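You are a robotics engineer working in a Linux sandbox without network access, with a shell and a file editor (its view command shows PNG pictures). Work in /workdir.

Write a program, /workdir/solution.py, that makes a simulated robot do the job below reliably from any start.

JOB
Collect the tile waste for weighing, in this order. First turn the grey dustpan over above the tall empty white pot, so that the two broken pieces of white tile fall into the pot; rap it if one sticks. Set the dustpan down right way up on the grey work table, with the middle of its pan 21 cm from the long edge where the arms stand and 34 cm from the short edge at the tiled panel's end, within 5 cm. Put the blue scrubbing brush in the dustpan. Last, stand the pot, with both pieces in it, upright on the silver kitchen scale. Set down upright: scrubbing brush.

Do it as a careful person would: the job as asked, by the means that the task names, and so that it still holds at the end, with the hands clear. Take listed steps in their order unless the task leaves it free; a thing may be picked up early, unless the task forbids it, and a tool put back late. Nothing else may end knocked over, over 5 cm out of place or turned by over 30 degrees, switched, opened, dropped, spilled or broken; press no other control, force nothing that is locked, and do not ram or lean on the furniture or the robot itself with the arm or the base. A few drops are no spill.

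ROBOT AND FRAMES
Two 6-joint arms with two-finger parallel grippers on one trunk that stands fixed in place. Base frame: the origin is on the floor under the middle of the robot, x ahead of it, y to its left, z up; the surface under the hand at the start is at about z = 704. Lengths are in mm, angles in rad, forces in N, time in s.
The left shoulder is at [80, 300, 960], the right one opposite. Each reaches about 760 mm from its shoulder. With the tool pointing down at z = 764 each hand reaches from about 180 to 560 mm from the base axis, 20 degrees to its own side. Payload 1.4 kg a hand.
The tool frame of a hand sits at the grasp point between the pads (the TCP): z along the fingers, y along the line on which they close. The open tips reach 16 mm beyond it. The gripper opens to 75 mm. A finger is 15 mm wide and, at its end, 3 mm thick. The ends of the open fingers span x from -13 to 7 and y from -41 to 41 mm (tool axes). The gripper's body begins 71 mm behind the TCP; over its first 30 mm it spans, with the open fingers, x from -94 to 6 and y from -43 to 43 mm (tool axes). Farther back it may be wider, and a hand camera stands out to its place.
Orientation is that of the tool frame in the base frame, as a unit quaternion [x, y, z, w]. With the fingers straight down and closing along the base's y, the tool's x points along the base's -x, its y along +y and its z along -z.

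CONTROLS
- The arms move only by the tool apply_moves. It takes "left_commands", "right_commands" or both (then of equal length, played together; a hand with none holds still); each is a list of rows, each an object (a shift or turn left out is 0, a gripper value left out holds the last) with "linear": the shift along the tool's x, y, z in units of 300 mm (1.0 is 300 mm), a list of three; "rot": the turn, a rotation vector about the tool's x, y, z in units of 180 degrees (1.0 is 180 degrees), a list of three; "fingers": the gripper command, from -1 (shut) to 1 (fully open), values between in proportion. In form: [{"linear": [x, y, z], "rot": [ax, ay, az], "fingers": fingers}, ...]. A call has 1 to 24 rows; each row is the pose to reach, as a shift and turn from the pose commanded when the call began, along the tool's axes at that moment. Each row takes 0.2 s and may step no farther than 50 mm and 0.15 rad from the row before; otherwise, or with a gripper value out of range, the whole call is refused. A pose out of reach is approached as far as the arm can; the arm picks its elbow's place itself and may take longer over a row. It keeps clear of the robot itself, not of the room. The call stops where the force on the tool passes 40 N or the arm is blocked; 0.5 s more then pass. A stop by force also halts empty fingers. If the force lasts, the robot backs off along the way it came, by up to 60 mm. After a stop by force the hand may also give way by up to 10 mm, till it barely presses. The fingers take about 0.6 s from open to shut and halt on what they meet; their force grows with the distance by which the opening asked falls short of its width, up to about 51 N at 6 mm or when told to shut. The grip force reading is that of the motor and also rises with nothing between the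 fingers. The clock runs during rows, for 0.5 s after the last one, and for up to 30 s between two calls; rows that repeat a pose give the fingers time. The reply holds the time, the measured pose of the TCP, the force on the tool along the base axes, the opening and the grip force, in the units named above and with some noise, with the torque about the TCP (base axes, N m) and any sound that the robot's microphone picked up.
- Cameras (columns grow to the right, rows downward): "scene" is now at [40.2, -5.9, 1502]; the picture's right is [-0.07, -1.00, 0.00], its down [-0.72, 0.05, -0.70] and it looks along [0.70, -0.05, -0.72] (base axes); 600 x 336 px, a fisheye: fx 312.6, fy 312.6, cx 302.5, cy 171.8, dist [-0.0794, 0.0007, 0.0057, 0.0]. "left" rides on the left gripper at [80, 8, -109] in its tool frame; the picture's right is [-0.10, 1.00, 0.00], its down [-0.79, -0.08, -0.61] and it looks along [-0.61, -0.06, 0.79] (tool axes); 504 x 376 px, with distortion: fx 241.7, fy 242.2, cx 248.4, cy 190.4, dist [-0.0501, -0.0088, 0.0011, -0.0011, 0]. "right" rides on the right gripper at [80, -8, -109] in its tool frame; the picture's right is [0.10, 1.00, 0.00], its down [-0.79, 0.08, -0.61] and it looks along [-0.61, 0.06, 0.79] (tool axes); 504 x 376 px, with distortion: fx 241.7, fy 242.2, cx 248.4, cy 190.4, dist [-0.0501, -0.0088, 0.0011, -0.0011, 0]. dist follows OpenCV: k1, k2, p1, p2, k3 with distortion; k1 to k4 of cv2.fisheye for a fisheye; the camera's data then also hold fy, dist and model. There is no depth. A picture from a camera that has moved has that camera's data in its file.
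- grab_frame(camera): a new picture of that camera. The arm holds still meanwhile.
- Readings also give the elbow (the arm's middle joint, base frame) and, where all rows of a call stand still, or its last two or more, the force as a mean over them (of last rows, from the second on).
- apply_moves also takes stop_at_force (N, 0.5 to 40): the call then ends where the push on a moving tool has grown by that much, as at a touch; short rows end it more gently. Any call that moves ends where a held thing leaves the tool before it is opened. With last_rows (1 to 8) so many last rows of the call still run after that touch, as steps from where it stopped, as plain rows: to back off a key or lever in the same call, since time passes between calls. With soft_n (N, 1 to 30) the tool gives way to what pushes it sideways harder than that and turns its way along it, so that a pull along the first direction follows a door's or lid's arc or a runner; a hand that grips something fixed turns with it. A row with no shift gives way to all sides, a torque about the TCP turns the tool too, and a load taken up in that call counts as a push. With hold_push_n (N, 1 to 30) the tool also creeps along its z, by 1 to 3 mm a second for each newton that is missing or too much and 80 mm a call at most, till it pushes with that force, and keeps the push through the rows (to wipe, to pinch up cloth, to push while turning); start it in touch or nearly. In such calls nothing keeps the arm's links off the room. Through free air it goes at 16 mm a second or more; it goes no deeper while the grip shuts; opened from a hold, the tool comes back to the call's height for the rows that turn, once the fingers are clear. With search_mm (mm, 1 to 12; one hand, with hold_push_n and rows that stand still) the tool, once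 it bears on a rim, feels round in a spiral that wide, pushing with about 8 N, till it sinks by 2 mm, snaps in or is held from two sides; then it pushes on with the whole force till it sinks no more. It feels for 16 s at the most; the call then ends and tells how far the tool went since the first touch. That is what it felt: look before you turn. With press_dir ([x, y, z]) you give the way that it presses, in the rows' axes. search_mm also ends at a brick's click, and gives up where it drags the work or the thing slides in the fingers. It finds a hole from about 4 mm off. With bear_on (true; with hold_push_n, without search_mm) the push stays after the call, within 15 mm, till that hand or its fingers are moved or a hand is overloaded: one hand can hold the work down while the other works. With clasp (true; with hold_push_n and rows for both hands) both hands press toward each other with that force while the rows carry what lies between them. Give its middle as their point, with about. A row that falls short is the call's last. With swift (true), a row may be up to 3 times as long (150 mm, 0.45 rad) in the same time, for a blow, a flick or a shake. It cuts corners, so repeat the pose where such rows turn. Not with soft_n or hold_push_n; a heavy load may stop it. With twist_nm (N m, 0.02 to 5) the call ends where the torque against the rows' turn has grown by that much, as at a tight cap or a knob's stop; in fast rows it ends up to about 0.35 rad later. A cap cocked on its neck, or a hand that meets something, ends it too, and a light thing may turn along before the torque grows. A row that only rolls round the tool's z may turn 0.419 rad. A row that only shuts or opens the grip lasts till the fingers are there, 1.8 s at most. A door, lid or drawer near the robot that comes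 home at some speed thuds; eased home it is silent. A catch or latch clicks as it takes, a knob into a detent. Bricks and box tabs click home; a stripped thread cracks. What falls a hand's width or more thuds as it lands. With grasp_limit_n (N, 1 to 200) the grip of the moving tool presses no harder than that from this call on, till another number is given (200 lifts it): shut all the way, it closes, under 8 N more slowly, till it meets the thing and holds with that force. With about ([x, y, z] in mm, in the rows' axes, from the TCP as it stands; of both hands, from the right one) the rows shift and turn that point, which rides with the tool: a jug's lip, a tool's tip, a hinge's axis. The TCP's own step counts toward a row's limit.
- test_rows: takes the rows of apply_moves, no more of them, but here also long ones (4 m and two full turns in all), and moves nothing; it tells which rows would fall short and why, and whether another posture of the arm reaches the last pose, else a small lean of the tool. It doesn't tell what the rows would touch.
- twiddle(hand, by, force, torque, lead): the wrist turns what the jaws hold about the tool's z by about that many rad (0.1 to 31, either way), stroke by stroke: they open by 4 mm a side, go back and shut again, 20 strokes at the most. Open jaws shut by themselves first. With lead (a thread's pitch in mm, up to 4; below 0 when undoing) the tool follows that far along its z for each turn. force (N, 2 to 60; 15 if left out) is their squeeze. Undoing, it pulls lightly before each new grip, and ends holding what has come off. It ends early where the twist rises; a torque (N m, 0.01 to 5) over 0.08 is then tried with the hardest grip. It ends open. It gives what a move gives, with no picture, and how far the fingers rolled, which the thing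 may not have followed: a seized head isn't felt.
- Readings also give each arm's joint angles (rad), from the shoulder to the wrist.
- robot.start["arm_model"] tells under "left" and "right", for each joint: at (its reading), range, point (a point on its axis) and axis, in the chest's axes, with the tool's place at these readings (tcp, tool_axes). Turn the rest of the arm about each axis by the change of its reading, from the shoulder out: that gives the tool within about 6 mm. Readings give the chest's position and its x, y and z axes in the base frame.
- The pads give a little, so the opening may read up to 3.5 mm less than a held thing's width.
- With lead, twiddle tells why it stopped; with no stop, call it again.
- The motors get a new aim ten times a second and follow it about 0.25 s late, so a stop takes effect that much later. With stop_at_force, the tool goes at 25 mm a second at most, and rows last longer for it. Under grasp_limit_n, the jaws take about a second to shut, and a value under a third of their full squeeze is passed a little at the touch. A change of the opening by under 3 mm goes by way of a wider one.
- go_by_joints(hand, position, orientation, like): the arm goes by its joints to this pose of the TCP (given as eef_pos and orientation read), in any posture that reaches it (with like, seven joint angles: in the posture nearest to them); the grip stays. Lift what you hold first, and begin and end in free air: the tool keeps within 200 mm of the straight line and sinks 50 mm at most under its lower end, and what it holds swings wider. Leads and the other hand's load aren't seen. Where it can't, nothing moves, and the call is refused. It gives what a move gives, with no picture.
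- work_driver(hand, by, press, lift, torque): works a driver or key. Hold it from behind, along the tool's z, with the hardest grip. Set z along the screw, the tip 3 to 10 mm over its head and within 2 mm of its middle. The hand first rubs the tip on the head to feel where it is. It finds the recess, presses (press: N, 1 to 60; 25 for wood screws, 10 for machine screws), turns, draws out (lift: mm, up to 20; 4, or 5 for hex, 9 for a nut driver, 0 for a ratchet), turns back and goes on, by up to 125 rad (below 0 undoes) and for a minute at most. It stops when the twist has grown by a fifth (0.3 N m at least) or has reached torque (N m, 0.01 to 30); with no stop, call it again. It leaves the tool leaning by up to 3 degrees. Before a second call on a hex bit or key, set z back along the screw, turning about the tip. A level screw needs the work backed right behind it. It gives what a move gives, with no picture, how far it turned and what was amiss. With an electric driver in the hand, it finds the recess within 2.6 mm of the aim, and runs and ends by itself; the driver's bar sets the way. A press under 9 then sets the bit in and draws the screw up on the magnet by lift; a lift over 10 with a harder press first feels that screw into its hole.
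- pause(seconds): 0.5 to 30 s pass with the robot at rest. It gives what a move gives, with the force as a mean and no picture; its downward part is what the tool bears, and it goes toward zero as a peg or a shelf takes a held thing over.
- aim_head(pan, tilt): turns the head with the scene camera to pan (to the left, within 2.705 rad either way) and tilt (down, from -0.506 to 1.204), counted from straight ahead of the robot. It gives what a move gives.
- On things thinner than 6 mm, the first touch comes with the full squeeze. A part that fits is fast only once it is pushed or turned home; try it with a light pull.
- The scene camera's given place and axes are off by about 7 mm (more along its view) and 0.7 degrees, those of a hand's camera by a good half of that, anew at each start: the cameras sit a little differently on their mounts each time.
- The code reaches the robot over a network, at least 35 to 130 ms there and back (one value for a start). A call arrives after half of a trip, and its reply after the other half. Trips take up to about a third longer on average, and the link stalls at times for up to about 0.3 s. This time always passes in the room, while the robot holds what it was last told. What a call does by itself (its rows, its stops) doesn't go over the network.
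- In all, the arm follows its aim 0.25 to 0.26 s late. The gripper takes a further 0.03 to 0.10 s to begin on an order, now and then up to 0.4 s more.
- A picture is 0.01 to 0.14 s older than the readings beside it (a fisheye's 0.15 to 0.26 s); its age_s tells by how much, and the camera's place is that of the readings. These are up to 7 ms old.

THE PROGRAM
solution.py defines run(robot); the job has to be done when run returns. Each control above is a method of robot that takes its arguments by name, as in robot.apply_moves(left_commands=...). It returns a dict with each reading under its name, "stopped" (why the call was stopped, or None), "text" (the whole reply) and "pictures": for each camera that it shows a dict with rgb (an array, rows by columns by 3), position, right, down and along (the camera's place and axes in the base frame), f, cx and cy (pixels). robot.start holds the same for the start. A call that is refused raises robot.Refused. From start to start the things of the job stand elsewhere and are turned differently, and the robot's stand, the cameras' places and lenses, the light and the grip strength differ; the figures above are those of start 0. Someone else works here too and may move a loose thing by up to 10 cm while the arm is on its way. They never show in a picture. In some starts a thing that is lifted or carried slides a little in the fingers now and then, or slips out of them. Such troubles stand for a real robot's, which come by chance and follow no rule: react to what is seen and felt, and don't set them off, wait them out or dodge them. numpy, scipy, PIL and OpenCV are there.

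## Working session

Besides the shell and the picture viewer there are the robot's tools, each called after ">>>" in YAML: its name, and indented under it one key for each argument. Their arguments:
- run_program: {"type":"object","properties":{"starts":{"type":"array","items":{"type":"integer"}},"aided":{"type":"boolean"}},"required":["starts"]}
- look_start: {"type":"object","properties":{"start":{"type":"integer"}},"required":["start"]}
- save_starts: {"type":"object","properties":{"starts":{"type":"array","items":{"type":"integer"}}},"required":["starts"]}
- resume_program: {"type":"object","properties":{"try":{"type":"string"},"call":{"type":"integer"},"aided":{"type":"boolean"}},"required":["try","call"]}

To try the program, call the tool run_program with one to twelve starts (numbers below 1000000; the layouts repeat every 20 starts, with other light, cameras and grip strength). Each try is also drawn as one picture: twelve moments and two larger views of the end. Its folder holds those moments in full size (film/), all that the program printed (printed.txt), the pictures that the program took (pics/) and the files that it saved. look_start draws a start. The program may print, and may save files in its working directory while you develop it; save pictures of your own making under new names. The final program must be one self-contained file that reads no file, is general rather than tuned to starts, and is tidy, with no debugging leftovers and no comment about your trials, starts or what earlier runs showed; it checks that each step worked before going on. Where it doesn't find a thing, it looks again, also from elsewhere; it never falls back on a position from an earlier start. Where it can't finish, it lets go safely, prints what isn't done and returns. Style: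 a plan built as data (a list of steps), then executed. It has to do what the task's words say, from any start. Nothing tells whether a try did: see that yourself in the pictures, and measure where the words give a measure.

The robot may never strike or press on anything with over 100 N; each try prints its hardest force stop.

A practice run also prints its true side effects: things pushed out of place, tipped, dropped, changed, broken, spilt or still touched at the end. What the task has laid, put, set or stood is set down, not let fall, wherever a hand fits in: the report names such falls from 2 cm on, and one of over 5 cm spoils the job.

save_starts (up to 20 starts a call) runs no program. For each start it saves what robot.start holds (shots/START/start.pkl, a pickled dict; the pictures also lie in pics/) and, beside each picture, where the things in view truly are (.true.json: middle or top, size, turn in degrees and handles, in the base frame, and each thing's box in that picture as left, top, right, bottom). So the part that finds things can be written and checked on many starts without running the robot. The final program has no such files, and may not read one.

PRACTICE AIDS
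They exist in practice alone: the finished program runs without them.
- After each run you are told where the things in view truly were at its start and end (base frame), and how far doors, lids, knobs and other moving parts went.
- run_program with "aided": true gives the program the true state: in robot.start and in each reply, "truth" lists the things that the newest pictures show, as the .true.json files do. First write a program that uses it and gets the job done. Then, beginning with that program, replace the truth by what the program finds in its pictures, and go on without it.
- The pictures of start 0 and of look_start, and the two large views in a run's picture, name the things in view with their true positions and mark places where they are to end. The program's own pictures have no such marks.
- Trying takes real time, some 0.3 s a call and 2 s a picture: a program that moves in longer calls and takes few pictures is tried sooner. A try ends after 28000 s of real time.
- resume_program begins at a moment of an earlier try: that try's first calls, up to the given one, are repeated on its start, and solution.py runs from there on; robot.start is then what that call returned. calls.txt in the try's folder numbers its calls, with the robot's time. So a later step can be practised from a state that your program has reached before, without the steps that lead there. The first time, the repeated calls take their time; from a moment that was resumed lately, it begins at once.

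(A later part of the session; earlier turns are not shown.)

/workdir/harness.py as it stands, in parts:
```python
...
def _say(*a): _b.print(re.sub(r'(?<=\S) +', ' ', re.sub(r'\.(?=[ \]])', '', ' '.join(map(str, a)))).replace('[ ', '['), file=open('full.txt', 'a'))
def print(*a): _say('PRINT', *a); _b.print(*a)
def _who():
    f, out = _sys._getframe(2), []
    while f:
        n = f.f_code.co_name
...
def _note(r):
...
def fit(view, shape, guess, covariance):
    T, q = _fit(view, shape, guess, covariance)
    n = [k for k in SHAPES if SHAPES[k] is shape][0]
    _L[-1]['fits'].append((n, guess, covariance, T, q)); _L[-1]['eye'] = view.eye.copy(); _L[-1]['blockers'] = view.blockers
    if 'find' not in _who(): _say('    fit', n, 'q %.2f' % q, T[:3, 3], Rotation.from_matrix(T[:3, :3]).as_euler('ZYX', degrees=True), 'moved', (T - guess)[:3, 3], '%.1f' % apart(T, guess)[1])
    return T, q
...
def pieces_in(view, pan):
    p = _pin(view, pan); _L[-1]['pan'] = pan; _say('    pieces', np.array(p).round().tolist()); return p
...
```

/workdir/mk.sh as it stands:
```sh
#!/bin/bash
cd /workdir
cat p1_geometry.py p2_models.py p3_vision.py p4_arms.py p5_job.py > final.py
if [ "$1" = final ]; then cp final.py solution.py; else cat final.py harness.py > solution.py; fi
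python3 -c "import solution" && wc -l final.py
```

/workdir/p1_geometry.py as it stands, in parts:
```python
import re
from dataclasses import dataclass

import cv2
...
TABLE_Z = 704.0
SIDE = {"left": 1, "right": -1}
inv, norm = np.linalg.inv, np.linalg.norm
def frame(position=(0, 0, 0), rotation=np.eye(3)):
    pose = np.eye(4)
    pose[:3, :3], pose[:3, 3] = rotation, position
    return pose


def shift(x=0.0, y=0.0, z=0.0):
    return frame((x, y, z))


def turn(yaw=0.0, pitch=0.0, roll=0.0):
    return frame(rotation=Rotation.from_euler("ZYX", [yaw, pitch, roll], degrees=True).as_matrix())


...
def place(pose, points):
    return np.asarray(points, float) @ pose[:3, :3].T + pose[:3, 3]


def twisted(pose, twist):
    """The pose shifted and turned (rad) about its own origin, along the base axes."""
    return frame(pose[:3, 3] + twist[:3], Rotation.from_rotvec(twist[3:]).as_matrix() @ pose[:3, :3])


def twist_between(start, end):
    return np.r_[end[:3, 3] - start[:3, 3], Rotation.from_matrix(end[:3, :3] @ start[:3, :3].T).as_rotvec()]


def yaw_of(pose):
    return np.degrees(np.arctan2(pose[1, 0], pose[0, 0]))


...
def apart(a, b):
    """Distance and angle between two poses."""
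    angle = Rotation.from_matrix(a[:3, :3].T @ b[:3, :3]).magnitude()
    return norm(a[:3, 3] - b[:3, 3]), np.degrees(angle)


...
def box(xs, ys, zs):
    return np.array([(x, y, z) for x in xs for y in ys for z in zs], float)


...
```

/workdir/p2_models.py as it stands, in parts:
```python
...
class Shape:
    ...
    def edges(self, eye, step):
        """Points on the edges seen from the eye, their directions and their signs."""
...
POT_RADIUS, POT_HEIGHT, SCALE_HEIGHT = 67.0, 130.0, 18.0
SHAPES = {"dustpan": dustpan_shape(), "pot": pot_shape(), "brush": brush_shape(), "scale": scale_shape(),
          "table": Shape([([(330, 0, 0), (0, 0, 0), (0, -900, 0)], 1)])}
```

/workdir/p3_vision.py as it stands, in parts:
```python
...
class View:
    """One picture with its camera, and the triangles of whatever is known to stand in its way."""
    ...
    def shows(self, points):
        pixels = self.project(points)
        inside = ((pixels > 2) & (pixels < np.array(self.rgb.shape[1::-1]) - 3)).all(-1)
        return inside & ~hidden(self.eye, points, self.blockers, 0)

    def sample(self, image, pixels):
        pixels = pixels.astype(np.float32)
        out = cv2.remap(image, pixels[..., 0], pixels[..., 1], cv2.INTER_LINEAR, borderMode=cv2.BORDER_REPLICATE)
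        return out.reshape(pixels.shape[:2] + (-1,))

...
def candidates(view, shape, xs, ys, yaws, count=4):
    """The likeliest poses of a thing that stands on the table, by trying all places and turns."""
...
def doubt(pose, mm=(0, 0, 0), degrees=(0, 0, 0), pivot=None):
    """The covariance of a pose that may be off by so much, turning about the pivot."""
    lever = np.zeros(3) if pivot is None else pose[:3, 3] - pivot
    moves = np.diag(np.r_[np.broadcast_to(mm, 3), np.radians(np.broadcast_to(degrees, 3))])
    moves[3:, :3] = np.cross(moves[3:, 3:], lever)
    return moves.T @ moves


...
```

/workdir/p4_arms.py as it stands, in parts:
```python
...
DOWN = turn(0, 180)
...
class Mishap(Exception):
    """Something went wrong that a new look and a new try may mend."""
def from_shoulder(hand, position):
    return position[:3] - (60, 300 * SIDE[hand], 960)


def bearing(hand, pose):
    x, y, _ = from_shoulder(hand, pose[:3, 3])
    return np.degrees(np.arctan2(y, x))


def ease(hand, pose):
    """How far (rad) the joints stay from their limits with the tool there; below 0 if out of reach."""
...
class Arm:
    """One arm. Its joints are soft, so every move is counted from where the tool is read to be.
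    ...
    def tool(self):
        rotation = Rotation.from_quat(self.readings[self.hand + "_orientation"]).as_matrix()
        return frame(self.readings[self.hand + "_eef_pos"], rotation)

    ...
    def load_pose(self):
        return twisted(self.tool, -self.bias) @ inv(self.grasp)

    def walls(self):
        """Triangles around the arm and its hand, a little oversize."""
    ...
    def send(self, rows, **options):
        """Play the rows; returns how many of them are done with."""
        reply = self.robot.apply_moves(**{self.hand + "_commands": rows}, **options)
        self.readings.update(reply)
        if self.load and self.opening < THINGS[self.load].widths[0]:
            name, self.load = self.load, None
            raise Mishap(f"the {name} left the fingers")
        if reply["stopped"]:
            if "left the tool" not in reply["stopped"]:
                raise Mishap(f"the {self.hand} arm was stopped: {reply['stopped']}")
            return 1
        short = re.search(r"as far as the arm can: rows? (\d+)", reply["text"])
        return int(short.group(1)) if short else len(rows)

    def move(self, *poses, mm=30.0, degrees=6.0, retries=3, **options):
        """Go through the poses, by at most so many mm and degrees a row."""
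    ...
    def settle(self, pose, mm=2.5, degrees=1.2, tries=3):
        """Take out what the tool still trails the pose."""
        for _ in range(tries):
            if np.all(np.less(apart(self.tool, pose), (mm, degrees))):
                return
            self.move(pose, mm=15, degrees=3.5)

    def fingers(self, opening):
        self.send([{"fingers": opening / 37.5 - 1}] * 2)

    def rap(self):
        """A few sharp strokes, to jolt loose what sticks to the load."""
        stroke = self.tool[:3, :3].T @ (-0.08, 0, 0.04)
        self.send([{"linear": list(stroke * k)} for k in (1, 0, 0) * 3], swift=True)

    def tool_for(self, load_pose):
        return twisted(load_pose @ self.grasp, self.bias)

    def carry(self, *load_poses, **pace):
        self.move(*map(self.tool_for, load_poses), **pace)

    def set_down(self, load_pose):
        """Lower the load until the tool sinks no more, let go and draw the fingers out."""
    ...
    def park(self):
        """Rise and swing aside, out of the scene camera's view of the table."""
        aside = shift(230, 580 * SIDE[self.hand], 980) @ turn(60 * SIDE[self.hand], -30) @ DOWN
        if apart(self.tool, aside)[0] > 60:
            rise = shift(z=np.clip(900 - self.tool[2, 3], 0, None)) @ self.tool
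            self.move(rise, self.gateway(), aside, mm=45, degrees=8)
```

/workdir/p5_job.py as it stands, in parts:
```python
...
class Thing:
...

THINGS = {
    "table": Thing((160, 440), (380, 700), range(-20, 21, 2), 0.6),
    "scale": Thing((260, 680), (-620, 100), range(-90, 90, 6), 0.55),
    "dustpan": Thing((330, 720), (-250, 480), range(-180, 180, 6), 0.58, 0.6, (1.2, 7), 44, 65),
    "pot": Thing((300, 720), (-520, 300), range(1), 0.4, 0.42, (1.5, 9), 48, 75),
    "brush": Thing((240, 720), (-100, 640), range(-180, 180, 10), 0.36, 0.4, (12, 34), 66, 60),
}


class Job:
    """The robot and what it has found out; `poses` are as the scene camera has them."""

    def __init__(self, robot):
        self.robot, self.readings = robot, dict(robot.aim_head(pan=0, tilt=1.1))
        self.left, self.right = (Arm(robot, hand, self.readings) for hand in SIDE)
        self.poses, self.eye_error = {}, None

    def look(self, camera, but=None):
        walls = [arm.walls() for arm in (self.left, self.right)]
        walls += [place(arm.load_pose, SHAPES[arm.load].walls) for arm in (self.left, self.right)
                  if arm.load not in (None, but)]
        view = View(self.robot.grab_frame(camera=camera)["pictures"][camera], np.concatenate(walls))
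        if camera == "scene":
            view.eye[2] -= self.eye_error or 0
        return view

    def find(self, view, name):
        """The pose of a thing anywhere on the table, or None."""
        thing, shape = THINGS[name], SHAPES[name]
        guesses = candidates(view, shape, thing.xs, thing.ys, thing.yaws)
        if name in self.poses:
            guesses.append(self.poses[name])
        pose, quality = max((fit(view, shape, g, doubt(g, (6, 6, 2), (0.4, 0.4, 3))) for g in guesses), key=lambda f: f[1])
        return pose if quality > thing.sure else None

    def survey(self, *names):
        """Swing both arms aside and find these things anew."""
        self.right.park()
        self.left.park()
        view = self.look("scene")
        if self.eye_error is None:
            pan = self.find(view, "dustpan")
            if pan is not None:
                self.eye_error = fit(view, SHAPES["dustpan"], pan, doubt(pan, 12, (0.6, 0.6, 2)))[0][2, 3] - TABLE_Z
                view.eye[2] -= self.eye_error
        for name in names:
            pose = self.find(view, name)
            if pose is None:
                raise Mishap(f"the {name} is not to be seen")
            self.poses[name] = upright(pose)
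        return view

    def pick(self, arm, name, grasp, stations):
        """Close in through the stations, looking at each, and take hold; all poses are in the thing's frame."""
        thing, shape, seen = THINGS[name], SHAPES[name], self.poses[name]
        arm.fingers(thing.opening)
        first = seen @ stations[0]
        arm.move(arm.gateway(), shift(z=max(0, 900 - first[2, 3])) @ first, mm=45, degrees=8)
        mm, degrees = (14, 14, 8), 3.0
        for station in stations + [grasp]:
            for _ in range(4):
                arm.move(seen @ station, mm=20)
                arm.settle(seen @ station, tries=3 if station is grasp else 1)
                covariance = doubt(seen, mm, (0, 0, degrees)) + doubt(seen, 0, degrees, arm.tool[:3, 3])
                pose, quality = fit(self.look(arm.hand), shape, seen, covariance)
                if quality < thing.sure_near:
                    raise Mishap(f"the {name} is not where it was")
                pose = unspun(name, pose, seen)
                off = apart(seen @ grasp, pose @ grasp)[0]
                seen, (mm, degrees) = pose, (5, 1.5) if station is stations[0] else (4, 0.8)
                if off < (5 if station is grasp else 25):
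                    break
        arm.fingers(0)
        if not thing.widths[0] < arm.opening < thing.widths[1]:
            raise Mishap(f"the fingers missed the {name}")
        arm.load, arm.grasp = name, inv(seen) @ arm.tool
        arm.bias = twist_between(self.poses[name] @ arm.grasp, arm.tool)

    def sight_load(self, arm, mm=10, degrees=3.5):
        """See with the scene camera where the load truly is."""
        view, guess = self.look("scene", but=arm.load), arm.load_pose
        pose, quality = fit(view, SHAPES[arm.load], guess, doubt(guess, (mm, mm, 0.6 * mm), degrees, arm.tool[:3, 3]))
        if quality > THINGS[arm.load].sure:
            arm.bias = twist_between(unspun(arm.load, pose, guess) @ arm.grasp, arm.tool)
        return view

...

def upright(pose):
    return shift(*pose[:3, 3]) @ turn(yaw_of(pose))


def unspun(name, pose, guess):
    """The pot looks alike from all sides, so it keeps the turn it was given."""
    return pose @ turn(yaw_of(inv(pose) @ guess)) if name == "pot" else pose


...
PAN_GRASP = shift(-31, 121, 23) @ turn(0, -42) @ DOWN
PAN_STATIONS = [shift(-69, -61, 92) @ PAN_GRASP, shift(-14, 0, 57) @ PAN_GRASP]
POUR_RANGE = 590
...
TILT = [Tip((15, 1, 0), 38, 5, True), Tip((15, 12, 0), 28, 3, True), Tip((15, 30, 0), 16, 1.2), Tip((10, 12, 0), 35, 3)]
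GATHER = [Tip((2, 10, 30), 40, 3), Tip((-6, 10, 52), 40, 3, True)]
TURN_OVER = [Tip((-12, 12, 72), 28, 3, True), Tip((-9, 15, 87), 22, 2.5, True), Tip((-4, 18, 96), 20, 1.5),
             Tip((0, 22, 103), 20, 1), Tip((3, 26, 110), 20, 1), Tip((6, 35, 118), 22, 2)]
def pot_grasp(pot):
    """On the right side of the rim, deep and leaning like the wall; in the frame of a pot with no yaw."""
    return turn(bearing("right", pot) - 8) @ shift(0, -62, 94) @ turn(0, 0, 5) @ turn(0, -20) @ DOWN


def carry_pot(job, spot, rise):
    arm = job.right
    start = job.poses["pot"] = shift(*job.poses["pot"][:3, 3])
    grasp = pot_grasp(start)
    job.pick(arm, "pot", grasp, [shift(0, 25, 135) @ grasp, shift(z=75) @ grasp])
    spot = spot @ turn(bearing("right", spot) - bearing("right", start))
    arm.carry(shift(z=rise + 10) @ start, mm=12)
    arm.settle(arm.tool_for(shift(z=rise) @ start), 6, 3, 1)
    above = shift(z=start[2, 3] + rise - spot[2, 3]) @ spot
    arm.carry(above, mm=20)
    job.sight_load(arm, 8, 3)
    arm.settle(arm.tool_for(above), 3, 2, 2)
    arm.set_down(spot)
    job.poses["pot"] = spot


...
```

```bash
cd /workdir; for s in 45 63 77; do echo == $s; grep TRUE runs/023_start$s/full.txt | cut -c1-200; grep "fit pot" runs/023_start$s/full.txt | cut -c1-100 | head -14; grep PIC runs/023_start$s/full.txt | tail -1; done
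```

```text
== 45
      TRUE pan [-0.6 2 -4.6] corner [170 156 -84] tri in pan [70 -42 9] pot [106 236 -80] quad in pan [-17 -36 7] pot [19 242 -80]
      TRUE pan [-0.9 0.6 -0.8] corner [169 162 44] tri in pan [70 -43 10] pot [106 241 52] quad in pan [-17 -36 7] pot [19 247 50]
      TRUE pan [-27.2 0.8 0.6] corner [-12 -94 42] tri in pan [70 -43 11] pot [-75 -15 53] quad in pan [-17 -36 7] pot [-162 -8 51]
      TRUE pan [-25.4 1.4 -1.5] corner [-15 -85 48] tri in pan [69 -43 8] pot [-78 -5 55] quad in pan [-18 -35 7] pot [-165 2 55]
      TRUE pan [-25.5 14.8 -2.9] corner [-15 -83 37] tri in pan [69 -43 9] pot [-76 -4 57] quad in pan [-18 -36 7] pot [-161 3 77]
      TRUE pan [-26.1 13.8 -1 ] corner [-12 -85 31] tri in pan [70 -43 10] pot [-72 -6 54] quad in pan [-17 -36 8] pot [-157 1 72]
      TRUE pan [-26.9 29.1 0.2] corner [-10 -83 23] tri in pan [220 -45 -116] pot [9 -5 -122] quad in pan [64 -35 9] pot [-66 5 63]
      TRUE pan [-30.8 15.1 -0.2] corner [-19 -84 26] tri in pan [200 -42 -134] pot [10 -5 -122] quad in pan [65 -34 7] pot [-84 4 50]
      TRUE pan [-37.7 11 28.1] corner [37 2 51] tri in pan [139 -209 -151] pot [10 -3 -122] quad in pan [62 -88 8] pot [-28 29 86]
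      TRUE pan [-45.1 12.8 51.9] corner [38 3 33] tri in pan [141 -249 -92] pot [11 -2 -122] quad in pan [63 -89 9] pot [-24 17 79]
      TRUE pan [-46.8 10.4 53.3] corner [46 5 49] tri in pan [129 -267 -98] pot [11 -2 -122] quad in pan [63 -89 8] pot [-18 19 92]
      TRUE pan [-53.3 12.2 72.6] corner [41 32 34] tri in pan [137 -283 -16] pot [11 -1 -122] quad in pan [62 -89 8] pot [-21 35 82]
      TRUE pan [-52.4 12.6 72.6] corner [42 37 39] tri in pan [138 -290 -12] pot [11 -1 -122] quad in pan [63 -89 8] pot [-19 40 87]
      TRUE pan [-52 14 71.4] corner [40 36 30] tri in pan [141 -281 -13] pot [11 -1 -122] quad in pan [62 -88 8] pot [-20 41 80]
      TRUE pan [-49 14.1 85.9] corner [58 38 36] tri in pan [126 -289 28] pot [11 -1 -122] quad in pan [62 -90 8] pot [-3 33 85]
      TRUE pan [-46.9 17.2 86.9] corner [35 45 22] tri in pan [153 -269 39] pot [11 -2 -122]
      TRUE pan [-41.7 21.5 95.4] corner [25 42 7] tri in pan [167 -242 57] pot [10 -3 -122]
      TRUE pan [-38.1 23.6 103.1] corner [34 45 17] tri in pan [169 -244 78] pot [12 -2 -122]
      TRUE pan [-38.1 27.7 110.4] corner [30 48 17] tri in pan [181 -228 94] pot [12 -2 -122]
      TRUE pan [-32 43 117.9] corner [28 35 8] tri in pan [210 -198 85] pot [12 -3 -122]
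      TRUE pan [-30.3 15.3 18.7] corner [-7 4 15] tri in pan [187 -170 -117] pot [11 -4 -122]
      TRUE pan [-24.7 11.1 4.7] corner [-29 -14 11] tri in pan [198 -123 -123] pot [11 -5 -122]
    fit pot q 0.66 [423 -11.9 710.6] [-0.7 -0.1 0 ] moved [-0.6 -0.9 1.3] 0.1
    fit pot q 0.58 [425.4 -13 710.7] [-0.4 0 -0 ] moved [2.4 -1.1 0.1] 0.3
    fit pot q 0.62 [424.2 -12.8 710.8] [-0.4 -0 -0 ] moved [-1.2 0.2 0.1] 0.0
    fit pot q 0.52 [422.3 -16.8 710.3] [-0.2 -0.1 0 ] moved [-1.9 -4 -0.5] 0.2
    fit pot q 0.56 [422.2 -16.8 710.5] [-0.2 -0.1 0.1] moved [-0.1 -0 0.2] 0.1
    fit pot q 0.00 [422.2 -16.8 710.5] [-0.2 0 0 ] moved [0 0 0] 0.0
    fit pot q 0.80 [429.3 -32.1 713.4] [1.7 0.6 -1 ] moved [8.7 -14.3 -0.6] 2.1
    fit pot q 0.74 [431.1 -32.1 711 ] [0.3 -0 -0.7] moved [1.8 0 -2.4] 0.8
    fit pot q 0.56 [430.6 -30.2 708.9] [0.4 0 -0.5] moved [-0.5 1.9 -2.1] 0.4
    fit pot q 0.65 [403.2 -203.6 764.9] [-23.6 1 2.5] moved [3.1 0.9 5.3] 2.3
  PIC 34 scene pot_is_on_scale/survey ustpan [424 244 736] t0 | ng pot [410 -219 787] t0 | brush [466 245 750] t0 | quad [416 -208 737] t180
== 63
      TRUE pan [-0 2.1 0 ] corner [280 67 -105] tri in pan [70 -43 10] pot [217 146 -94] quad in pan [-17 -36 7] pot [130 153 -93]
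      TRUE pan [0.3 1.5 1.4] corner [286 68 30] tri in pan [70 -42 11] pot [223 148 43] quad in pan [-17 -36 8] pot [136 154 43]
      TRUE pan [-37.5 0.4 3 ] corner [-11 -78 36] tri in pan [69 -43 9] pot [-75 1 48] quad in pan [-18 -36 7] pot [-162 7 47]
      TRUE pan [-38.5 0.6 1.9] corner [-15 -87 38] tri in pan [70 -43 10] pot [-78 -8 50] quad in pan [-17 -36 8] pot [-165 -1 49]
      TRUE pan [-37.5 12 1.2] corner [-8 -82 33] tri in pan [70 -42 10] pot [-68 -2 57] quad in pan [-17 -35 8] pot [-153 4 73]
      TRUE pan [-37.1 11.1 0.7] corner [-5 -78 34] tri in pan [70 -43 10] pot [-66 1 56] quad in pan [-17 -36 7] pot [-151 7 70]
      TRUE pan [-37.9 12.1 0.6] corner [-10 -82 26] tri in pan [70 -42 10] pot [-69 -2 49] quad in pan [-17 -35 8] pot [-155 5 65]
      TRUE pan [-36.3 28.1 0.8] corner [-4 -74 24] tri in pan [223 -65 -81] pot [38 -16 -90] quad in pan [64 -40 8] pot [-61 9 63]
      TRUE pan [-42.1 14.3 -0.1] corner [-16 -85 20] tri in pan [214 -49 -92] pot [39 -12 -90] quad in pan [64 -39 8] pot [-81 -2 44]
      TRUE pan [-52.9 8.2 27.9] corner [37 -1 54] tri in pan [157 -191 -123] pot [41 -4 -90] quad in pan [62 -89 7] pot [-30 25 85]
      TRUE pan [-62.3 11.4 51.1] corner [38 -1 21] tri in pan [157 -204 -70] pot [41 2 -90] quad in pan [62 -89 9] pot [-26 13 65]
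      TRUE pan [-59.1 10.3 53.3] corner [47 11 28] tri in pan [148 -222 -60] pot [41 0 -90] quad in pan [62 -89 8] pot [-18 25 71]
      TRUE pan [-58.5 8.9 53.5] corner [48 11 41] tri in pan [146 -233 -68] pot [41 -0 -90] quad in pan [61 -90 8] pot [-18 24 82]
      TRUE pan [-65.6 12.8 71.6] corner [43 39 20] tri in pan [155 -235 -1] pot [41 5 -90] quad in pan [61 -89 8] pot [-19 43 69]
      TRUE pan [-63.2 13.5 89 ] corner [57 48 42] tri in pan [148 -255 43] pot [41 3 -90] quad in pan [62 -90 8] pot [-4 41 90]
      TRUE pan [-62.3 15.7 86.9] corner [44 42 13] tri in pan [157 -224 36] pot [41 2 -90]
      TRUE pan [-56.8 19.1 96.4] corner [42 46 10] tri in pan [162 -216 67] pot [36 -9 -95]
      TRUE pan [-53.1 26.7 102.3] corner [56 43 20] tri in pan [155 -258 72] pot [9 3 -122]
      TRUE pan [-41.1 23.8 112 ] corner [64 52 28] tri in pan [144 -251 108] pot [9 1 -122]
      TRUE pan [-50.9 37.5 116.9] corner [39 34 1] tri in pan [184 -212 81] pot [9 3 -122]
      TRUE pan [-39.9 5.5 10.7] corner [-9 -23 46] tri in pan [167 -128 -166] pot [9 1 -122]
      TRUE pan [-34.2 3.1 0 ] corner [-26 -24 47] tri in pan [178 -98 -166] pot [9 0 -122]
    fit pot q 0.78 [512.7 -219.9 709.1] [1.1 -2.3 1.1] moved [3.4 11.4 2.7] 2.8
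    fit pot q 0.59 [511.6 -225.1 709.2] [-0.1 -2.8 0.9] moved [-1 -5.2 0.1] 0.7
    fit pot q 0.65 [507.5 -226.1 706.9] [0.4 -2.7 0.9] moved [-4.1 -1 -2.3] 0.5
    fit pot q 0.64 [418.2 -173.9 733.6] [11.1 0.4 1.6] moved [1.3 -3.8 6 ] 2.2
    fit pot q 0.63 [415.7 -166.9 713.6] [12.4 0.2 0 ] moved [0.2 0.1 1.1] 0.2
    fit pot q 0.51 [418.8 -169.3 713.7] [12.5 -0 -0 ] moved [3.1 -2.4 0.1] 0.1
    fit pot q 0.51 [419.2 -169.5 713.9] [12.7 -0.1 -0.1] moved [0.4 -0.2 0.2] 0.2
    fit pot q 0.61 [419.5 -168.7 714 ] [12.5 0 0 ] moved [0.3 0.9 0.1] 0.2
    fit pot q 0.61 [419.8 -169.4 713.9] [12.8 0.2 -0.1] moved [0.3 -0.8 -0 ] 0.3
    fit pot q 0.00 [419.8 -169.4 713.9] [12.8 0 0 ] moved [0 0 0] 0.0
    fit pot q 0.82 [440.3 -157.6 709.8] [-0.3 -2.1 1.5] moved [16 13.7 -7.7] 2.6
    fit pot q 0.72 [439.7 -163.2 707.7] [0.1 -2.6 1.5] moved [-0.6 -5.6 -2 ] 0.5
    fit pot q 0.64 [435.8 -164.3 706.9] [0.3 -2.5 1.4] moved [-3.8 -1.1 -0.8] 0.4
    fit pot q 0.64 [528.7 -455.8 774.3] [-41.1 0.6 3.4] moved [14.4 8.6 6.3] 2.9
  PIC 43 scene pot_is_on_scale/survey ustpan [527 140 736] t0 | ng pot [512 -468 787] t0 | brush [568 138 750] t0
== 77
      TRUE pan [1.2 1.1 -1.7] corner [195 113 -88] tri in pan [69 -43 9] pot [131 192 -81] quad in pan [-18 -36 8] pot [44 199 -81]
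      TRUE pan [0.9 1 -0.3] corner [188 115 36] tri in pan [70 -42 9] pot [125 195 45] quad in pan [-17 -35 8] pot [38 202 45]
      TRUE pan [-29 -0.4 5 ] corner [-13 -79 32] tri in pan [70 -43 10] pot [-76 -1 47] quad in pan [-17 -35 8] pot [-163 7 45]
      TRUE pan [-28.9 1.8 1 ] corner [-18 -89 40] tri in pan [70 -43 10] pot [-81 -10 52] quad in pan [-18 -36 7] pot [-169 -3 52]
      TRUE pan [-29.4 12 1 ] corner [-17 -89 36] tri in pan [70 -43 9] pot [-77 -10 59] quad in pan [-17 -36 7] pot [-162 -3 75]
      TRUE pan [-29.4 29.2 -0.6] corner [-20 -91 41] tri in pan [236 -25 -127] pot [8 4 -122] quad in pan [65 -37 8] pot [-77 -7 79]
      TRUE pan [-32.2 15.3 -0.2] corner [-28 -90 29] tri in pan [207 -26 -135] pot [8 5 -122] quad in pan [64 -38 8] pot [-93 -7 53]
      TRUE pan [-42.5 10.9 28.1] corner [27 -12 61] tri in pan [147 -193 -170] pot [7 6 -122] quad in pan [61 -88 9] pot [-39 14 97]
      TRUE pan [-50 13.3 50.8] corner [27 -6 42] tri in pan [150 -241 -113] pot [6 7 -122] quad in pan [61 -89 7] pot [-36 10 87]
      TRUE pan [-49.7 11.6 52.1] corner [41 1 46] tri in pan [132 -254 -109] pot [6 7 -122] quad in pan [62 -89 8] pot [-22 16 90]
      TRUE pan [-54.2 15.3 71.3] corner [35 35 17] tri in pan [141 -265 -18] pot [5 7 -122] quad in pan [62 -89 9] pot [-24 38 68]
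      TRUE pan [-53.8 14.1 71.4] corner [35 34 32] tri in pan [142 -279 -23] pot [5 7 -122] quad in pan [62 -90 9] pot [-26 37 81]
      TRUE pan [-51 14.9 87.9] corner [48 43 46] tri in pan [135 -297 31] pot [6 7 -122] quad in pan [61 -90 9] pot [-13 36 96]
      TRUE pan [-51.1 17.9 87.9] corner [30 43 12] tri in pan [151 -259 32] pot [6 7 -122]
      TRUE pan [-51.1 17.4 87.9] corner [31 43 12] tri in pan [149 -259 32] pot [6 7 -122]
      TRUE pan [-46.1 18.2 97.4] corner [39 45 35] tri in pan [151 -275 60] pot [6 6 -122]
      TRUE pan [-41.9 21.7 104 ] corner [45 45 36] tri in pan [152 -269 82] pot [2 2 -122]
      TRUE pan [-39.3 32.6 110.3] corner [40 41 21] tri in pan [178 -240 87] pot [2 2 -122]
      TRUE pan [-35.2 36.6 120.4] corner [39 45 28] tri in pan [193 -222 110] pot [2 2 -122]
      TRUE pan [-32.1 7.8 10.4] corner [-28 -32 34] tri in pan [185 -117 -153] pot [3 2 -122]
      TRUE pan [-27.1 4.8 1.7] corner [-47 -34 33] tri in pan [195 -91 -151] pot [3 1 -122]
    fit pot q 0.78 [499.9 -115.9 707.9] [-0.1 -2.3 0.1] moved [4.7 8.1 0.9] 2.3
    fit pot q 0.57 [499.7 -118.3 707.6] [-0.8 -2.5 0.4] moved [-0.2 -2.4 -0.3] 0.8
    fit pot q 0.60 [496.4 -118.3 705.3] [0.2 -2.4 0.3] moved [-3.3 -0.1 -2.4] 0.2
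    fit pot q 0.61 [471.1 -99.3 735.2] [3.8 0.9 2.7] moved [4.9 -3.2 7.1] 3.0
    fit pot q 0.68 [472.1 -93.1 709.3] [0.3 0.1 -0.1] moved [-0.6 0.3 1.1] 0.2
    fit pot q 0.61 [476.2 -95 709.4] [0.5 -0 0 ] moved [4 -1.9 0 ] 0.2
    fit pot q 0.61 [475.5 -94.8 709.5] [0.4 -0 -0 ] moved [-0.6 0.2 0.1] 0.1
    fit pot q 0.53 [482.8 -98.4 709.5] [0.2 0.1 -0.1] moved [7.3 -3.5 0.1] 0.2
    fit pot q 0.56 [482.1 -97.8 709.6] [0.2 0.1 -0.1] moved [-0.7 0.6 0.1] 0.2
    fit pot q 0.00 [482.1 -97.8 709.6] [0.2 0 0 ] moved [0 0 0] 0.0
    fit pot q 0.80 [491.8 -90.9 708.1] [-0.4 -2.5 0.3] moved [10.9 8.2 -5 ] 2.6
    fit pot q 0.62 [491.1 -94 708 ] [0.5 -2.4 0.3] moved [-0.7 -3 -0.1] 0.6
    fit pot q 0.58 [487.7 -93.1 705.3] [-0 -2.4 0.4] moved [-3.3 0.9 -2.8] 0.1
    fit pot q 0.66 [475.2 -335.9 763.9] [-33.5 -0.2 4.7] moved [13.6 4.8 5.6] 4.2
  PIC 39 scene pot_is_on_scale/survey ustpan [468 187 736] t0 | ng pot [457 -341 787] t0 | brush [506 185 750] t0
```

```bash
cd /workdir; cat p1_geometry.py p2_models.py p3_vision.py p4_arms.py p5_job.py harness.py > solution.py; cat >> solution.py <<'E'

def _exp(robot):
    job = Job.__new__(Job); job.robot, job.readings = robot, dict(robot.start); _J[0] = job
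    job.left, job.right = (Arm(robot, hand, job.readings) for hand in SIDE)
    arm = job.left
    for k in range(14):
        r = robot.apply_moves(left_commands=[{"linear": list(arm.tool[:3, :3].T @ (0, 0, 15 / 300))}]); job.readings.update(r)
        r2 = robot.grab_frame(camera="scene")
        t = _note(r2)
        print(r['time_s'], r['left_eef_pos'], r['left_gripper_width'], r['left_gripper_force'], r['stopped'], t['dustpan']['centre'], t['dustpan']['tilt'], t['dustpan']['yaw'])
_run = _exp
E
python3 -c "import solution"; ls runs/023_start90
```

```text
calls.txt
film
film.png
full.txt
log.pkl
pics
printed.txt
solution.py
```

>>> resume_program:
  try: "023_start90"
  call: 43
  aided: true

```text
start 90: the program ran to its end; ended at 82 s after 28 calls; force stops 0; side effects: dustpan was dropped, not set down; picture: runs/024_start90/film.png
truly, at the start (base frame, mm): dustpan middle [492.0, 84.0, 736.0], turned 0.0 degrees; mixing pot middle [493.0, -184.0, 769.0], turned -103.0 degrees; broken tile piece middle [600.0, 41.0, 714.0], turned -90.0 degrees; broken tile piece middle [512.0, 49.0, 711.0], turned -90.0 degrees; work table front strip top [430.0, -120.0, 704.0], turned -90.0 degrees; scrubbing brush middle [445.0, 402.0, 746.0], turned -156.0 degrees; dustpan top [530.0, 84.0, 709.0], turned 0.0 degrees; kitchen scale pan top [448.0, -386.0, 722.0], turned -90.0 degrees; kitchen scale middle [430.0, -386.0, 713.0], turned -90.0 degrees; kitchen scale tare button middle [344.0, -441.0, 723.0], slid to -0.0 (shut 0.0, open 2.0); rubber mallet middle [650.0, -296.0, 733.0], turned -87.0 degrees; tiling sponge middle [680.0, 375.0, 727.0]
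truly, at the end (base frame, mm): dustpan middle [460.0, 136.0, 736.0], turned -3.0 degrees; mixing pot middle [431.0, -133.0, 769.0], turned -96.0 degrees; broken tile piece middle [558.0, 55.0, 714.0], turned -98.0 degrees; broken tile piece middle [489.0, 60.0, 711.0], turned -102.0 degrees; work table front strip top [430.0, -120.0, 704.0], turned -90.0 degrees; scrubbing brush middle [445.0, 402.0, 746.0], turned -156.0 degrees; dustpan top [498.0, 133.0, 709.0], turned -3.0 degrees; kitchen scale pan top [448.0, -386.0, 722.0], turned -90.0 degrees; kitchen scale tare button middle [344.0, -441.0, 723.0], slid to -0.0 (shut 0.0, open 2.0); tiling sponge middle [680.0, 375.0, 727.0]; lifter lever middle [409.0, -790.0, 766.0], turned to 48.0 degrees (shut 48.0, open 0.0); kitchen scale middle [430.0, -386.0, 713.0], turned -90.0 degrees; suction lifter middle [430.0, -790.0, 760.0], turned -90.0 degrees
truly, parts that move: kitchen scale tare button slides from 0 (shut) to 2 (open) mm: -0 at the start, -0 to -0 on the way, -0 at the end; lifter lever turns from 48 (shut) to 0 (open) degrees: 48 at the start, 48 to 48 on the way, 48 at the end
70.2 [496.9, 216.7, 764.9] 2.8 50.2 None [481.0, 96.0, 782.0] 2 -1.0
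71.2 [495.4, 217.1, 779.8] 2.8 49.8 None [480.0, 96.0, 797.0] 2 -1.0
72.0 [491.8, 218.5, 792.0] 2.8 50.3 None [477.0, 97.0, 809.0] 3 -1.0
72.9 [489.5, 219.3, 805.6] 2.8 50.0 None [474.0, 98.0, 823.0] 3 -1.0
73.7 [488.7, 220.4, 820.8] 2.8 50.0 None [474.0, 99.0, 838.0] 3 -1.0
74.6 [492.7, 217.9, 839.4] 21.3 0.1 None [460.0, 136.0, 736.0] 0 -3.0
75.8 [508.0, 211.5, 872.3] 0.2 35.5 stopped in row 1 (left hand): the held thing left the tool; the commanded pose is now the measured one [460.0, 136.0, 736.0] 0 -3.0
76.6 [503.4, 212.1, 876.8] 0.2 35.3 None [460.0, 136.0, 736.0] 0 -3.0
77.5 [504.8, 211.0, 893.6] 0.2 35.1 None [460.0, 136.0, 736.0] 0 -3.0
78.4 [504.5, 211.7, 909.4] 0.2 35.7 None [460.0, 136.0, 736.0] 0 -3.0
79.2 [504.9, 212.9, 922.5] 0.2 35.2 None [460.0, 136.0, 736.0] 0 -3.0
80.1 [505.4, 212.7, 939.8] 0.2 35.1 None [460.0, 136.0, 736.0] 0 -3.0
81.0 [504.7, 212.1, 953.2] 0.2 35.6 None [460.0, 136.0, 736.0] 0 -3.0
81.8 [504.0, 211.8, 968.5] 0.2 35.3 None [460.0, 136.0, 736.0] 0 -3.0
```

```bash
cd /workdir; mkdir -p old; cp p*.py harness.py old/; python3 - <<'E'
import re
def sub(f, a, b):
    s = open(f).read(); assert s.count(a) == 1, (f, a, s.count(a)); open(f, 'w').write(s.replace(a, b))

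sub('p1_geometry.py', "import re\nfrom dataclasses import dataclass\n", "import copy\nimport re\nfrom collections import Counter\nfrom dataclasses import dataclass\n")
sub('p3_vision.py', '''    def sample(self, image, pixels):''', '''    def share(self, shape, pose):
        """How much of the shape's edges would be in sight there."""
        return self.shows(place(pose, shape.edges(place(inv(pose), self.eye), 12)[0])).mean()

    def behind(self, shape, pose):
        """The same picture, with one more thing in the way."""
        view = copy.copy(self)
        view.blockers = np.concatenate([self.blockers, place(pose, shape.walls)])
        return view

    def sample(self, image, pixels):''')
sub('p4_arms.py', '''        reply = self.robot.apply_moves(**{self.hand + "_commands": rows}, **options)
''', '''        try:
            reply = self.robot.apply_moves(**{self.hand + "_commands": rows}, **options)
        except self.robot.Refused as refusal:
            raise Mishap(f"a move was refused ({refusal})")
''')

s = open('p5_job.py').read()
a, b = s.index('class Job:'), s.index('    def pick(self')
s = s[:a] + '''class Job:
    """The robot and what it has found out; `poses` are as the scene camera has them."""

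    def __init__(self, robot):
        self.robot, self.readings = robot, dict(robot.aim_head(pan=0, tilt=1.1))
        self.left, self.right = self.arms = [Arm(robot, hand, self.readings) for hand in SIDE]
        self.poses, self.eye_error = {}, None
        self.pieces, self.turns, self.emptied = [], 0, False

    def look(self, camera):
        picture = self.robot.grab_frame(camera=camera)["pictures"][camera]
        view = View(picture, np.concatenate([arm.walls() for arm in self.arms]))
        if camera == "scene":
            view.eye[2] -= self.eye_error or 0
        return view

    def find(self, view, name):
        """The pose of a thing anywhere on the table, or None."""
        thing, shape, fits = THINGS[name], SHAPES[name], []
        guesses = candidates(view, shape, thing.xs, thing.ys, thing.yaws)
        if name in self.poses:
            guesses.append(self.poses[name])
        for guess in guesses:
            pose, quality = fit(view, shape, guess, doubt(guess, (6, 6, 2), (0.4, 0.4, 3)))
            fits.append((quality * min(1, view.share(shape, pose) / 0.45), pose))
        quality, pose = max(fits, key=lambda f: f[0])
        return upright(pose) if quality > thing.sure else None

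    def survey(self):
        """Swing both arms aside and find everything anew."""
        self.right.park()
        self.left.park()
        view = self.look("scene")
        if self.eye_error is None:
            pan = self.find(view, "dustpan")
            if pan is not None:
                self.eye_error = fit(view, SHAPES["dustpan"], pan, doubt(pan, 12, (0.6, 0.6, 2)))[0][2, 3] - TABLE_Z
                view.eye[2] -= self.eye_error
        for name in THINGS:
            if name == "table" and name in self.poses:
                continue
            pose = self.find(view, name)
            if pose is None:
                raise Mishap(f"the {name} is not to be seen")
            self.poses[name], view = pose, view.behind(SHAPES[name], pose) if name == "pot" else view
        return view

    def review(self):
        """See how the job stands."""
        if self.left.load == "dustpan":
            view, pan = self.sight_load(self.left), self.left.load_pose
        else:
            view, pan = self.survey(), self.poses["dustpan"]
        if not self.emptied:
            self.pieces = pieces_in(view, pan)
            self.emptied = self.turns > 0 and not self.pieces

''' + s[b:]
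a, b = s.index('    def sight_load'), s.index('def upright(')
s = s[:a] + '''    def sight_load(self, arm):
        """See with the scene camera where the load truly is."""
        view, shape, guess = self.look("scene"), SHAPES[arm.load], arm.load_pose
        if view.share(shape, guess) < 0.25:
            return view
        for mm, degrees in ((9, 3.5), (16, 9)):
            pose, quality = fit(view, shape, guess, doubt(guess, (mm, mm, 0.6 * mm), degrees, arm.tool[:3, 3]))
            if quality > THINGS[arm.load].sure:
                arm.bias = twist_between(unspun(arm.load, pose, guess) @ arm.grasp, arm.tool)
                return view
        raise Mishap(f"the {arm.load} has shifted in the fingers")

    def aim(self, arm, target):
        """See where the load is, and whether the thing it is bound for still stands where it stood."""
        view = self.sight_load(arm).behind(SHAPES[arm.load], arm.load_pose)
        shape, guess = SHAPES[target], self.poses[target]
        if view.share(shape, guess) > 0.3:
            pose, quality = fit(view, shape, guess, doubt(guess, (8, 8, 1), (0.3, 0.3, 1)))
            if quality < THINGS[target].sure:
                pose = self.find(view, target)
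            if pose is None or apart(pose, guess)[0] > 130:
                raise Mishap(f"the {target} is not where it was")
            self.poses[target] = upright(pose)

    def let_go(self):
        """Put back what the hands hold, and take them clear."""
        for arm in self.arms:
            if arm.load:
                home = self.poses[arm.load]
                height = np.clip(arm.load_pose[2, 3] - home[2, 3], 25, POT_HEIGHT + 70)
                arm.carry(shift(z=height) @ home, shift(z=25) @ home, mm=20, degrees=5)
                arm.set_down(home)
            elif arm.opening < 40:
                arm.fingers(45)
            arm.park()


''' + s[b:]
a = s.index('def carry_pot(')
s = s[:a] + '''def lift_pot(job, rise):
    start = job.poses["pot"] = shift(*job.poses["pot"][:3, 3])
    grasp = pot_grasp(start)
    job.pick(job.right, "pot", grasp, [shift(0, 25, 135) @ grasp, shift(z=75) @ grasp])
    job.right.carry(shift(z=rise + 10) @ start, mm=12)
    job.right.settle(job.right.tool_for(shift(z=rise) @ start), 6, 3, 1)


def pot_at(job, position):
    """The held pot's pose at this place, turned with the arm's bearing."""
    spot = shift(*position)
    return spot @ turn(bearing("right", spot) - bearing("right", job.poses["pot"]))


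def pan_goal(job):
    """The pan's frame with the middle of the pan 210 mm from the long edge and 340 mm from the short one."""
    return job.poses["table"] @ shift(210, -340) @ shift(-10)


def gap(points, pose, xs, ys):
    """The distance of points from a rectangle in the pose's frame."""
    local = place(inv(pose), points)[..., :2]
    return norm(local - np.clip(local, (xs[0], ys[0]), (xs[1], ys[1])), axis=-1)


def pan_gap(points, pan):
    return np.minimum(gap(points, pan, (-80, 133), (-122, 122)), gap(points, pan, (-209, -80), (-12, 12)))


def pour_distance(position):
    return norm(from_shoulder("left", position)[:2])


def bring_pot_near(job):
    arm, start = job.right, job.poses["pot"][:3, 3]
    spots = start + box(range(-160, 41, 5), range(-60, 161, 5), [0])
    ways = start + np.linspace(0.3, 1, 8)[:, None, None] * (spots - start)
    room = np.min([pan_gap(ways, job.poses["dustpan"]).min(0), pan_gap(spots, pan_goal(job)),
                   gap(spots, job.poses["scale"], (-110, 110), (-85, 85)),
                   place(inv(job.poses["table"]), spots)[:, 0] + 24], 0) - POT_RADIUS
    excess = np.array([max(0, pour_distance(s) - POUR_RANGE + 25) for s in spots])
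    spot = spots[np.argmin(excess + 3 * np.maximum(0, 28 - room) + 0.1 * norm(spots - start, axis=1))]
    lift_pot(job, 20)
    spot = pot_at(job, spot)
    arm.carry(shift(z=20) @ spot, mm=20)
    job.sight_load(arm)
    arm.settle(arm.tool_for(shift(z=20) @ spot), 3, 2, 2)
    arm.set_down(spot)
    job.poses["pot"], job.pot_brought = spot, True


def pot_is_near(job):
    return job.emptied or pour_distance(job.poses["pot"][:3, 3]) < POUR_RANGE + 35 * job.pot_brought


def lift_pan(job, height):
    arm = job.left
    job.pick(arm, "dustpan", PAN_GRASP, PAN_STATIONS)
    arm.move(shift(10, 0, 55) @ twisted(arm.tool, np.radians([0, 0, 0, -6, -3, 0])), mm=12)
    arm.carry(shift(z=height) @ job.poses["dustpan"], mm=25)


def tip_pan(job, tips, spout):
    arm = job.left
    for tip in tips:
        arm.carry(tip.pose(job, spout), degrees=tip.pace)
        if tip.sighted:
            job.aim(arm, "pot")
            arm.settle(arm.tool_for(tip.pose(job, spout)), 5, 2, 2)


def empty_pan(job):
    arm = job.left
    if not arm.load:
        lift_pan(job, POT_HEIGHT + 45)
    job.aim(arm, "pot")
    foremost = job.pieces[0] if job.pieces else (0, -36, 0)
    tip_pan(job, TILT, (150, foremost[1] - 4, 0))
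    tip_pan(job, GATHER, (88, -122, 10))
    gathered = pieces_in(job.sight_load(arm), arm.load_pose)
    spout = (np.mean(gathered or [(63, 0, 0)], 0)[0] + 25, -122, 42)
    tip_pan(job, TURN_OVER, spout)
    if job.turns:
        arm.rap()
    job.turns += 1
    back = [tip.pose(job, spout, min(8 * k, 25)) for k, tip in enumerate((GATHER + TURN_OVER)[::-1])]
    arm.carry(*back[1:], TILT[0].pose(job, (150, -80, 0), 25), mm=35, degrees=6)


def pan_is_empty(job):
    return job.emptied


def place_pan(job):
    arm, goal = job.left, pan_goal(job)
    if not arm.load:
        lift_pan(job, 40)
    arm.carry(shift(z=arm.load_pose[2, 3] - TABLE_Z) @ goal, mm=35, degrees=7)
    job.sight_load(arm)
    arm.carry(shift(z=30) @ goal, mm=20)
    job.sight_load(arm)
    arm.settle(arm.tool_for(shift(z=25) @ goal), 4, 2, 2)
    arm.set_down(goal)
    job.poses["dustpan"] = goal


def pan_is_placed(job):
    return job.emptied and not job.left.load and apart(job.poses["dustpan"], pan_goal(job))[0] < 28


def place_brush(job):
    arm, brush, pan = job.left, job.poses["brush"], job.poses["dustpan"]

    def comfort(option):
        grasp, seat, penalty = option
        poses = [shift(z=z) @ base @ grasp for base in (brush, pan @ seat) for z in (0, 80)]
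        return min(0.3, *(ease("left", pose) for pose in poses)) - penalty

    options = [(shift(-10, 0, 71) @ turn(flip, lean) @ DOWN, shift(z=3) @ turn(across + skew),
                0.003 * abs(lean) + 0.002 * abs(skew))
               for flip in (0, 180) for lean in (0, -10, 10, -20, -30) for across in (90, -90) for skew in (0, -15, 15)]
    grasp, seat, _ = max(options, key=comfort)
    job.pick(arm, "brush", grasp, [shift(z=85) @ grasp, shift(z=45) @ grasp])
    lifted, above = shift(z=80) @ brush, shift(z=75) @ pan @ seat
    arm.carry(lifted, mm=15)
    swing = yaw_of(above @ grasp @ DOWN) - yaw_of(brush @ grasp @ DOWN)
    arm.carry(shift(*(lifted + above)[:3, 3] / 2) @ turn(yaw_of(brush) + swing / 2), above, degrees=7)
    job.aim(arm, "dustpan")
    spot = job.poses["dustpan"] @ seat
    arm.settle(arm.tool_for(shift(z=75) @ spot), 4, 2, 2)
    arm.set_down(spot)
    job.poses["brush"] = spot


def brush_is_in_pan(job):
    ends = place(job.poses["brush"], [(-75, 0, 0), (75, 0, 0)])
    return gap(ends, job.poses["dustpan"], (-75, 95), (-118, 118)).max() == 0


def scale_middle(job):
    return place(job.poses["scale"], (18, 0, SCALE_HEIGHT))


def weigh_pot(job):
    arm = job.right
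    lift_pot(job, 45)
    job.aim(arm, "scale")
    arm.carry(shift(z=30) @ pot_at(job, scale_middle(job)), mm=20)
    job.aim(arm, "scale")
    spot = pot_at(job, scale_middle(job))
    arm.settle(arm.tool_for(shift(z=30) @ spot), 3, 2, 2)
    arm.set_down(spot)
    job.poses["pot"] = spot


def pot_is_on_scale(job):
    return norm((job.poses["pot"][:3, 3] - scale_middle(job))[:2]) < 28


# Each step: what it is, how it is done, and how to tell that it is done.
PLAN = [
    ("bring the pot within the left arm's range", bring_pot_near, pot_is_near),
    ("turn the dustpan over above the pot", empty_pan, pan_is_empty),
    ("set the dustpan down at its place", place_pan, pan_is_placed),
    ("put the brush in the dustpan", place_brush, brush_is_in_pan),
    ("stand the pot on the scale", weigh_pot, pot_is_on_scale),
]
TRIES = 6


def run(robot):
    """After every step and every mishap, look at everything and take the first step that is not done."""
    job, to_do, tries, troubled = Job(robot), PLAN, Counter(), False
    while to_do and tries[to_do[0]] < TRIES:
        try:
            if troubled:
                job.let_go()
            job.review()
            to_do, troubled = [step for step in PLAN if not step[2](job)], False
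            if to_do:
                to_do[0][1](job)
                tries[to_do[0]] += 1
        except Mishap as mishap:
            print(f"Trouble: {mishap}.")
            tries[to_do[0]] += 1
            troubled = True
    if to_do:
        job.let_go()
        print("Not done:", "; ".join(title for title, _, _ in to_do))
    else:
        print("Done.")
'''
s = s.replace("self.pieces, self.turns, self.emptied = [], 0, False", "self.pieces, self.turns, self.emptied, self.pot_brought = [], 0, False, False")
a, b = s.index('THINGS = {'), s.index('class Job:')
s = s[:a] + '''THINGS = {
    "table": Thing((160, 440), (380, 700), range(-20, 21, 2), 0.6),
    "dustpan": Thing((330, 720), (-250, 480), range(-180, 180, 6), 0.58, 0.6, (1.2, 7), 44, 65),
    "brush": Thing((240, 720), (-100, 640), range(-180, 180, 10), 0.36, 0.4, (12, 34), 66, 60),
    "pot": Thing((300, 720), (-620, 300), range(1), 0.4, 0.42, (1.5, 9), 48, 75),
    "scale": Thing((260, 680), (-620, 100), range(-90, 90, 6), 0.55),
}


''' + s[b:]
open('p5_job.py', 'w').write(s)
sub('harness.py', "_say('    fit', n, 'q %.2f' % q,", "_say('    fit', n, 'q %.2f sh %.2f' % (q, view.share(shape, T)),")
E
./mk.sh
```

```text
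908 final.py
```

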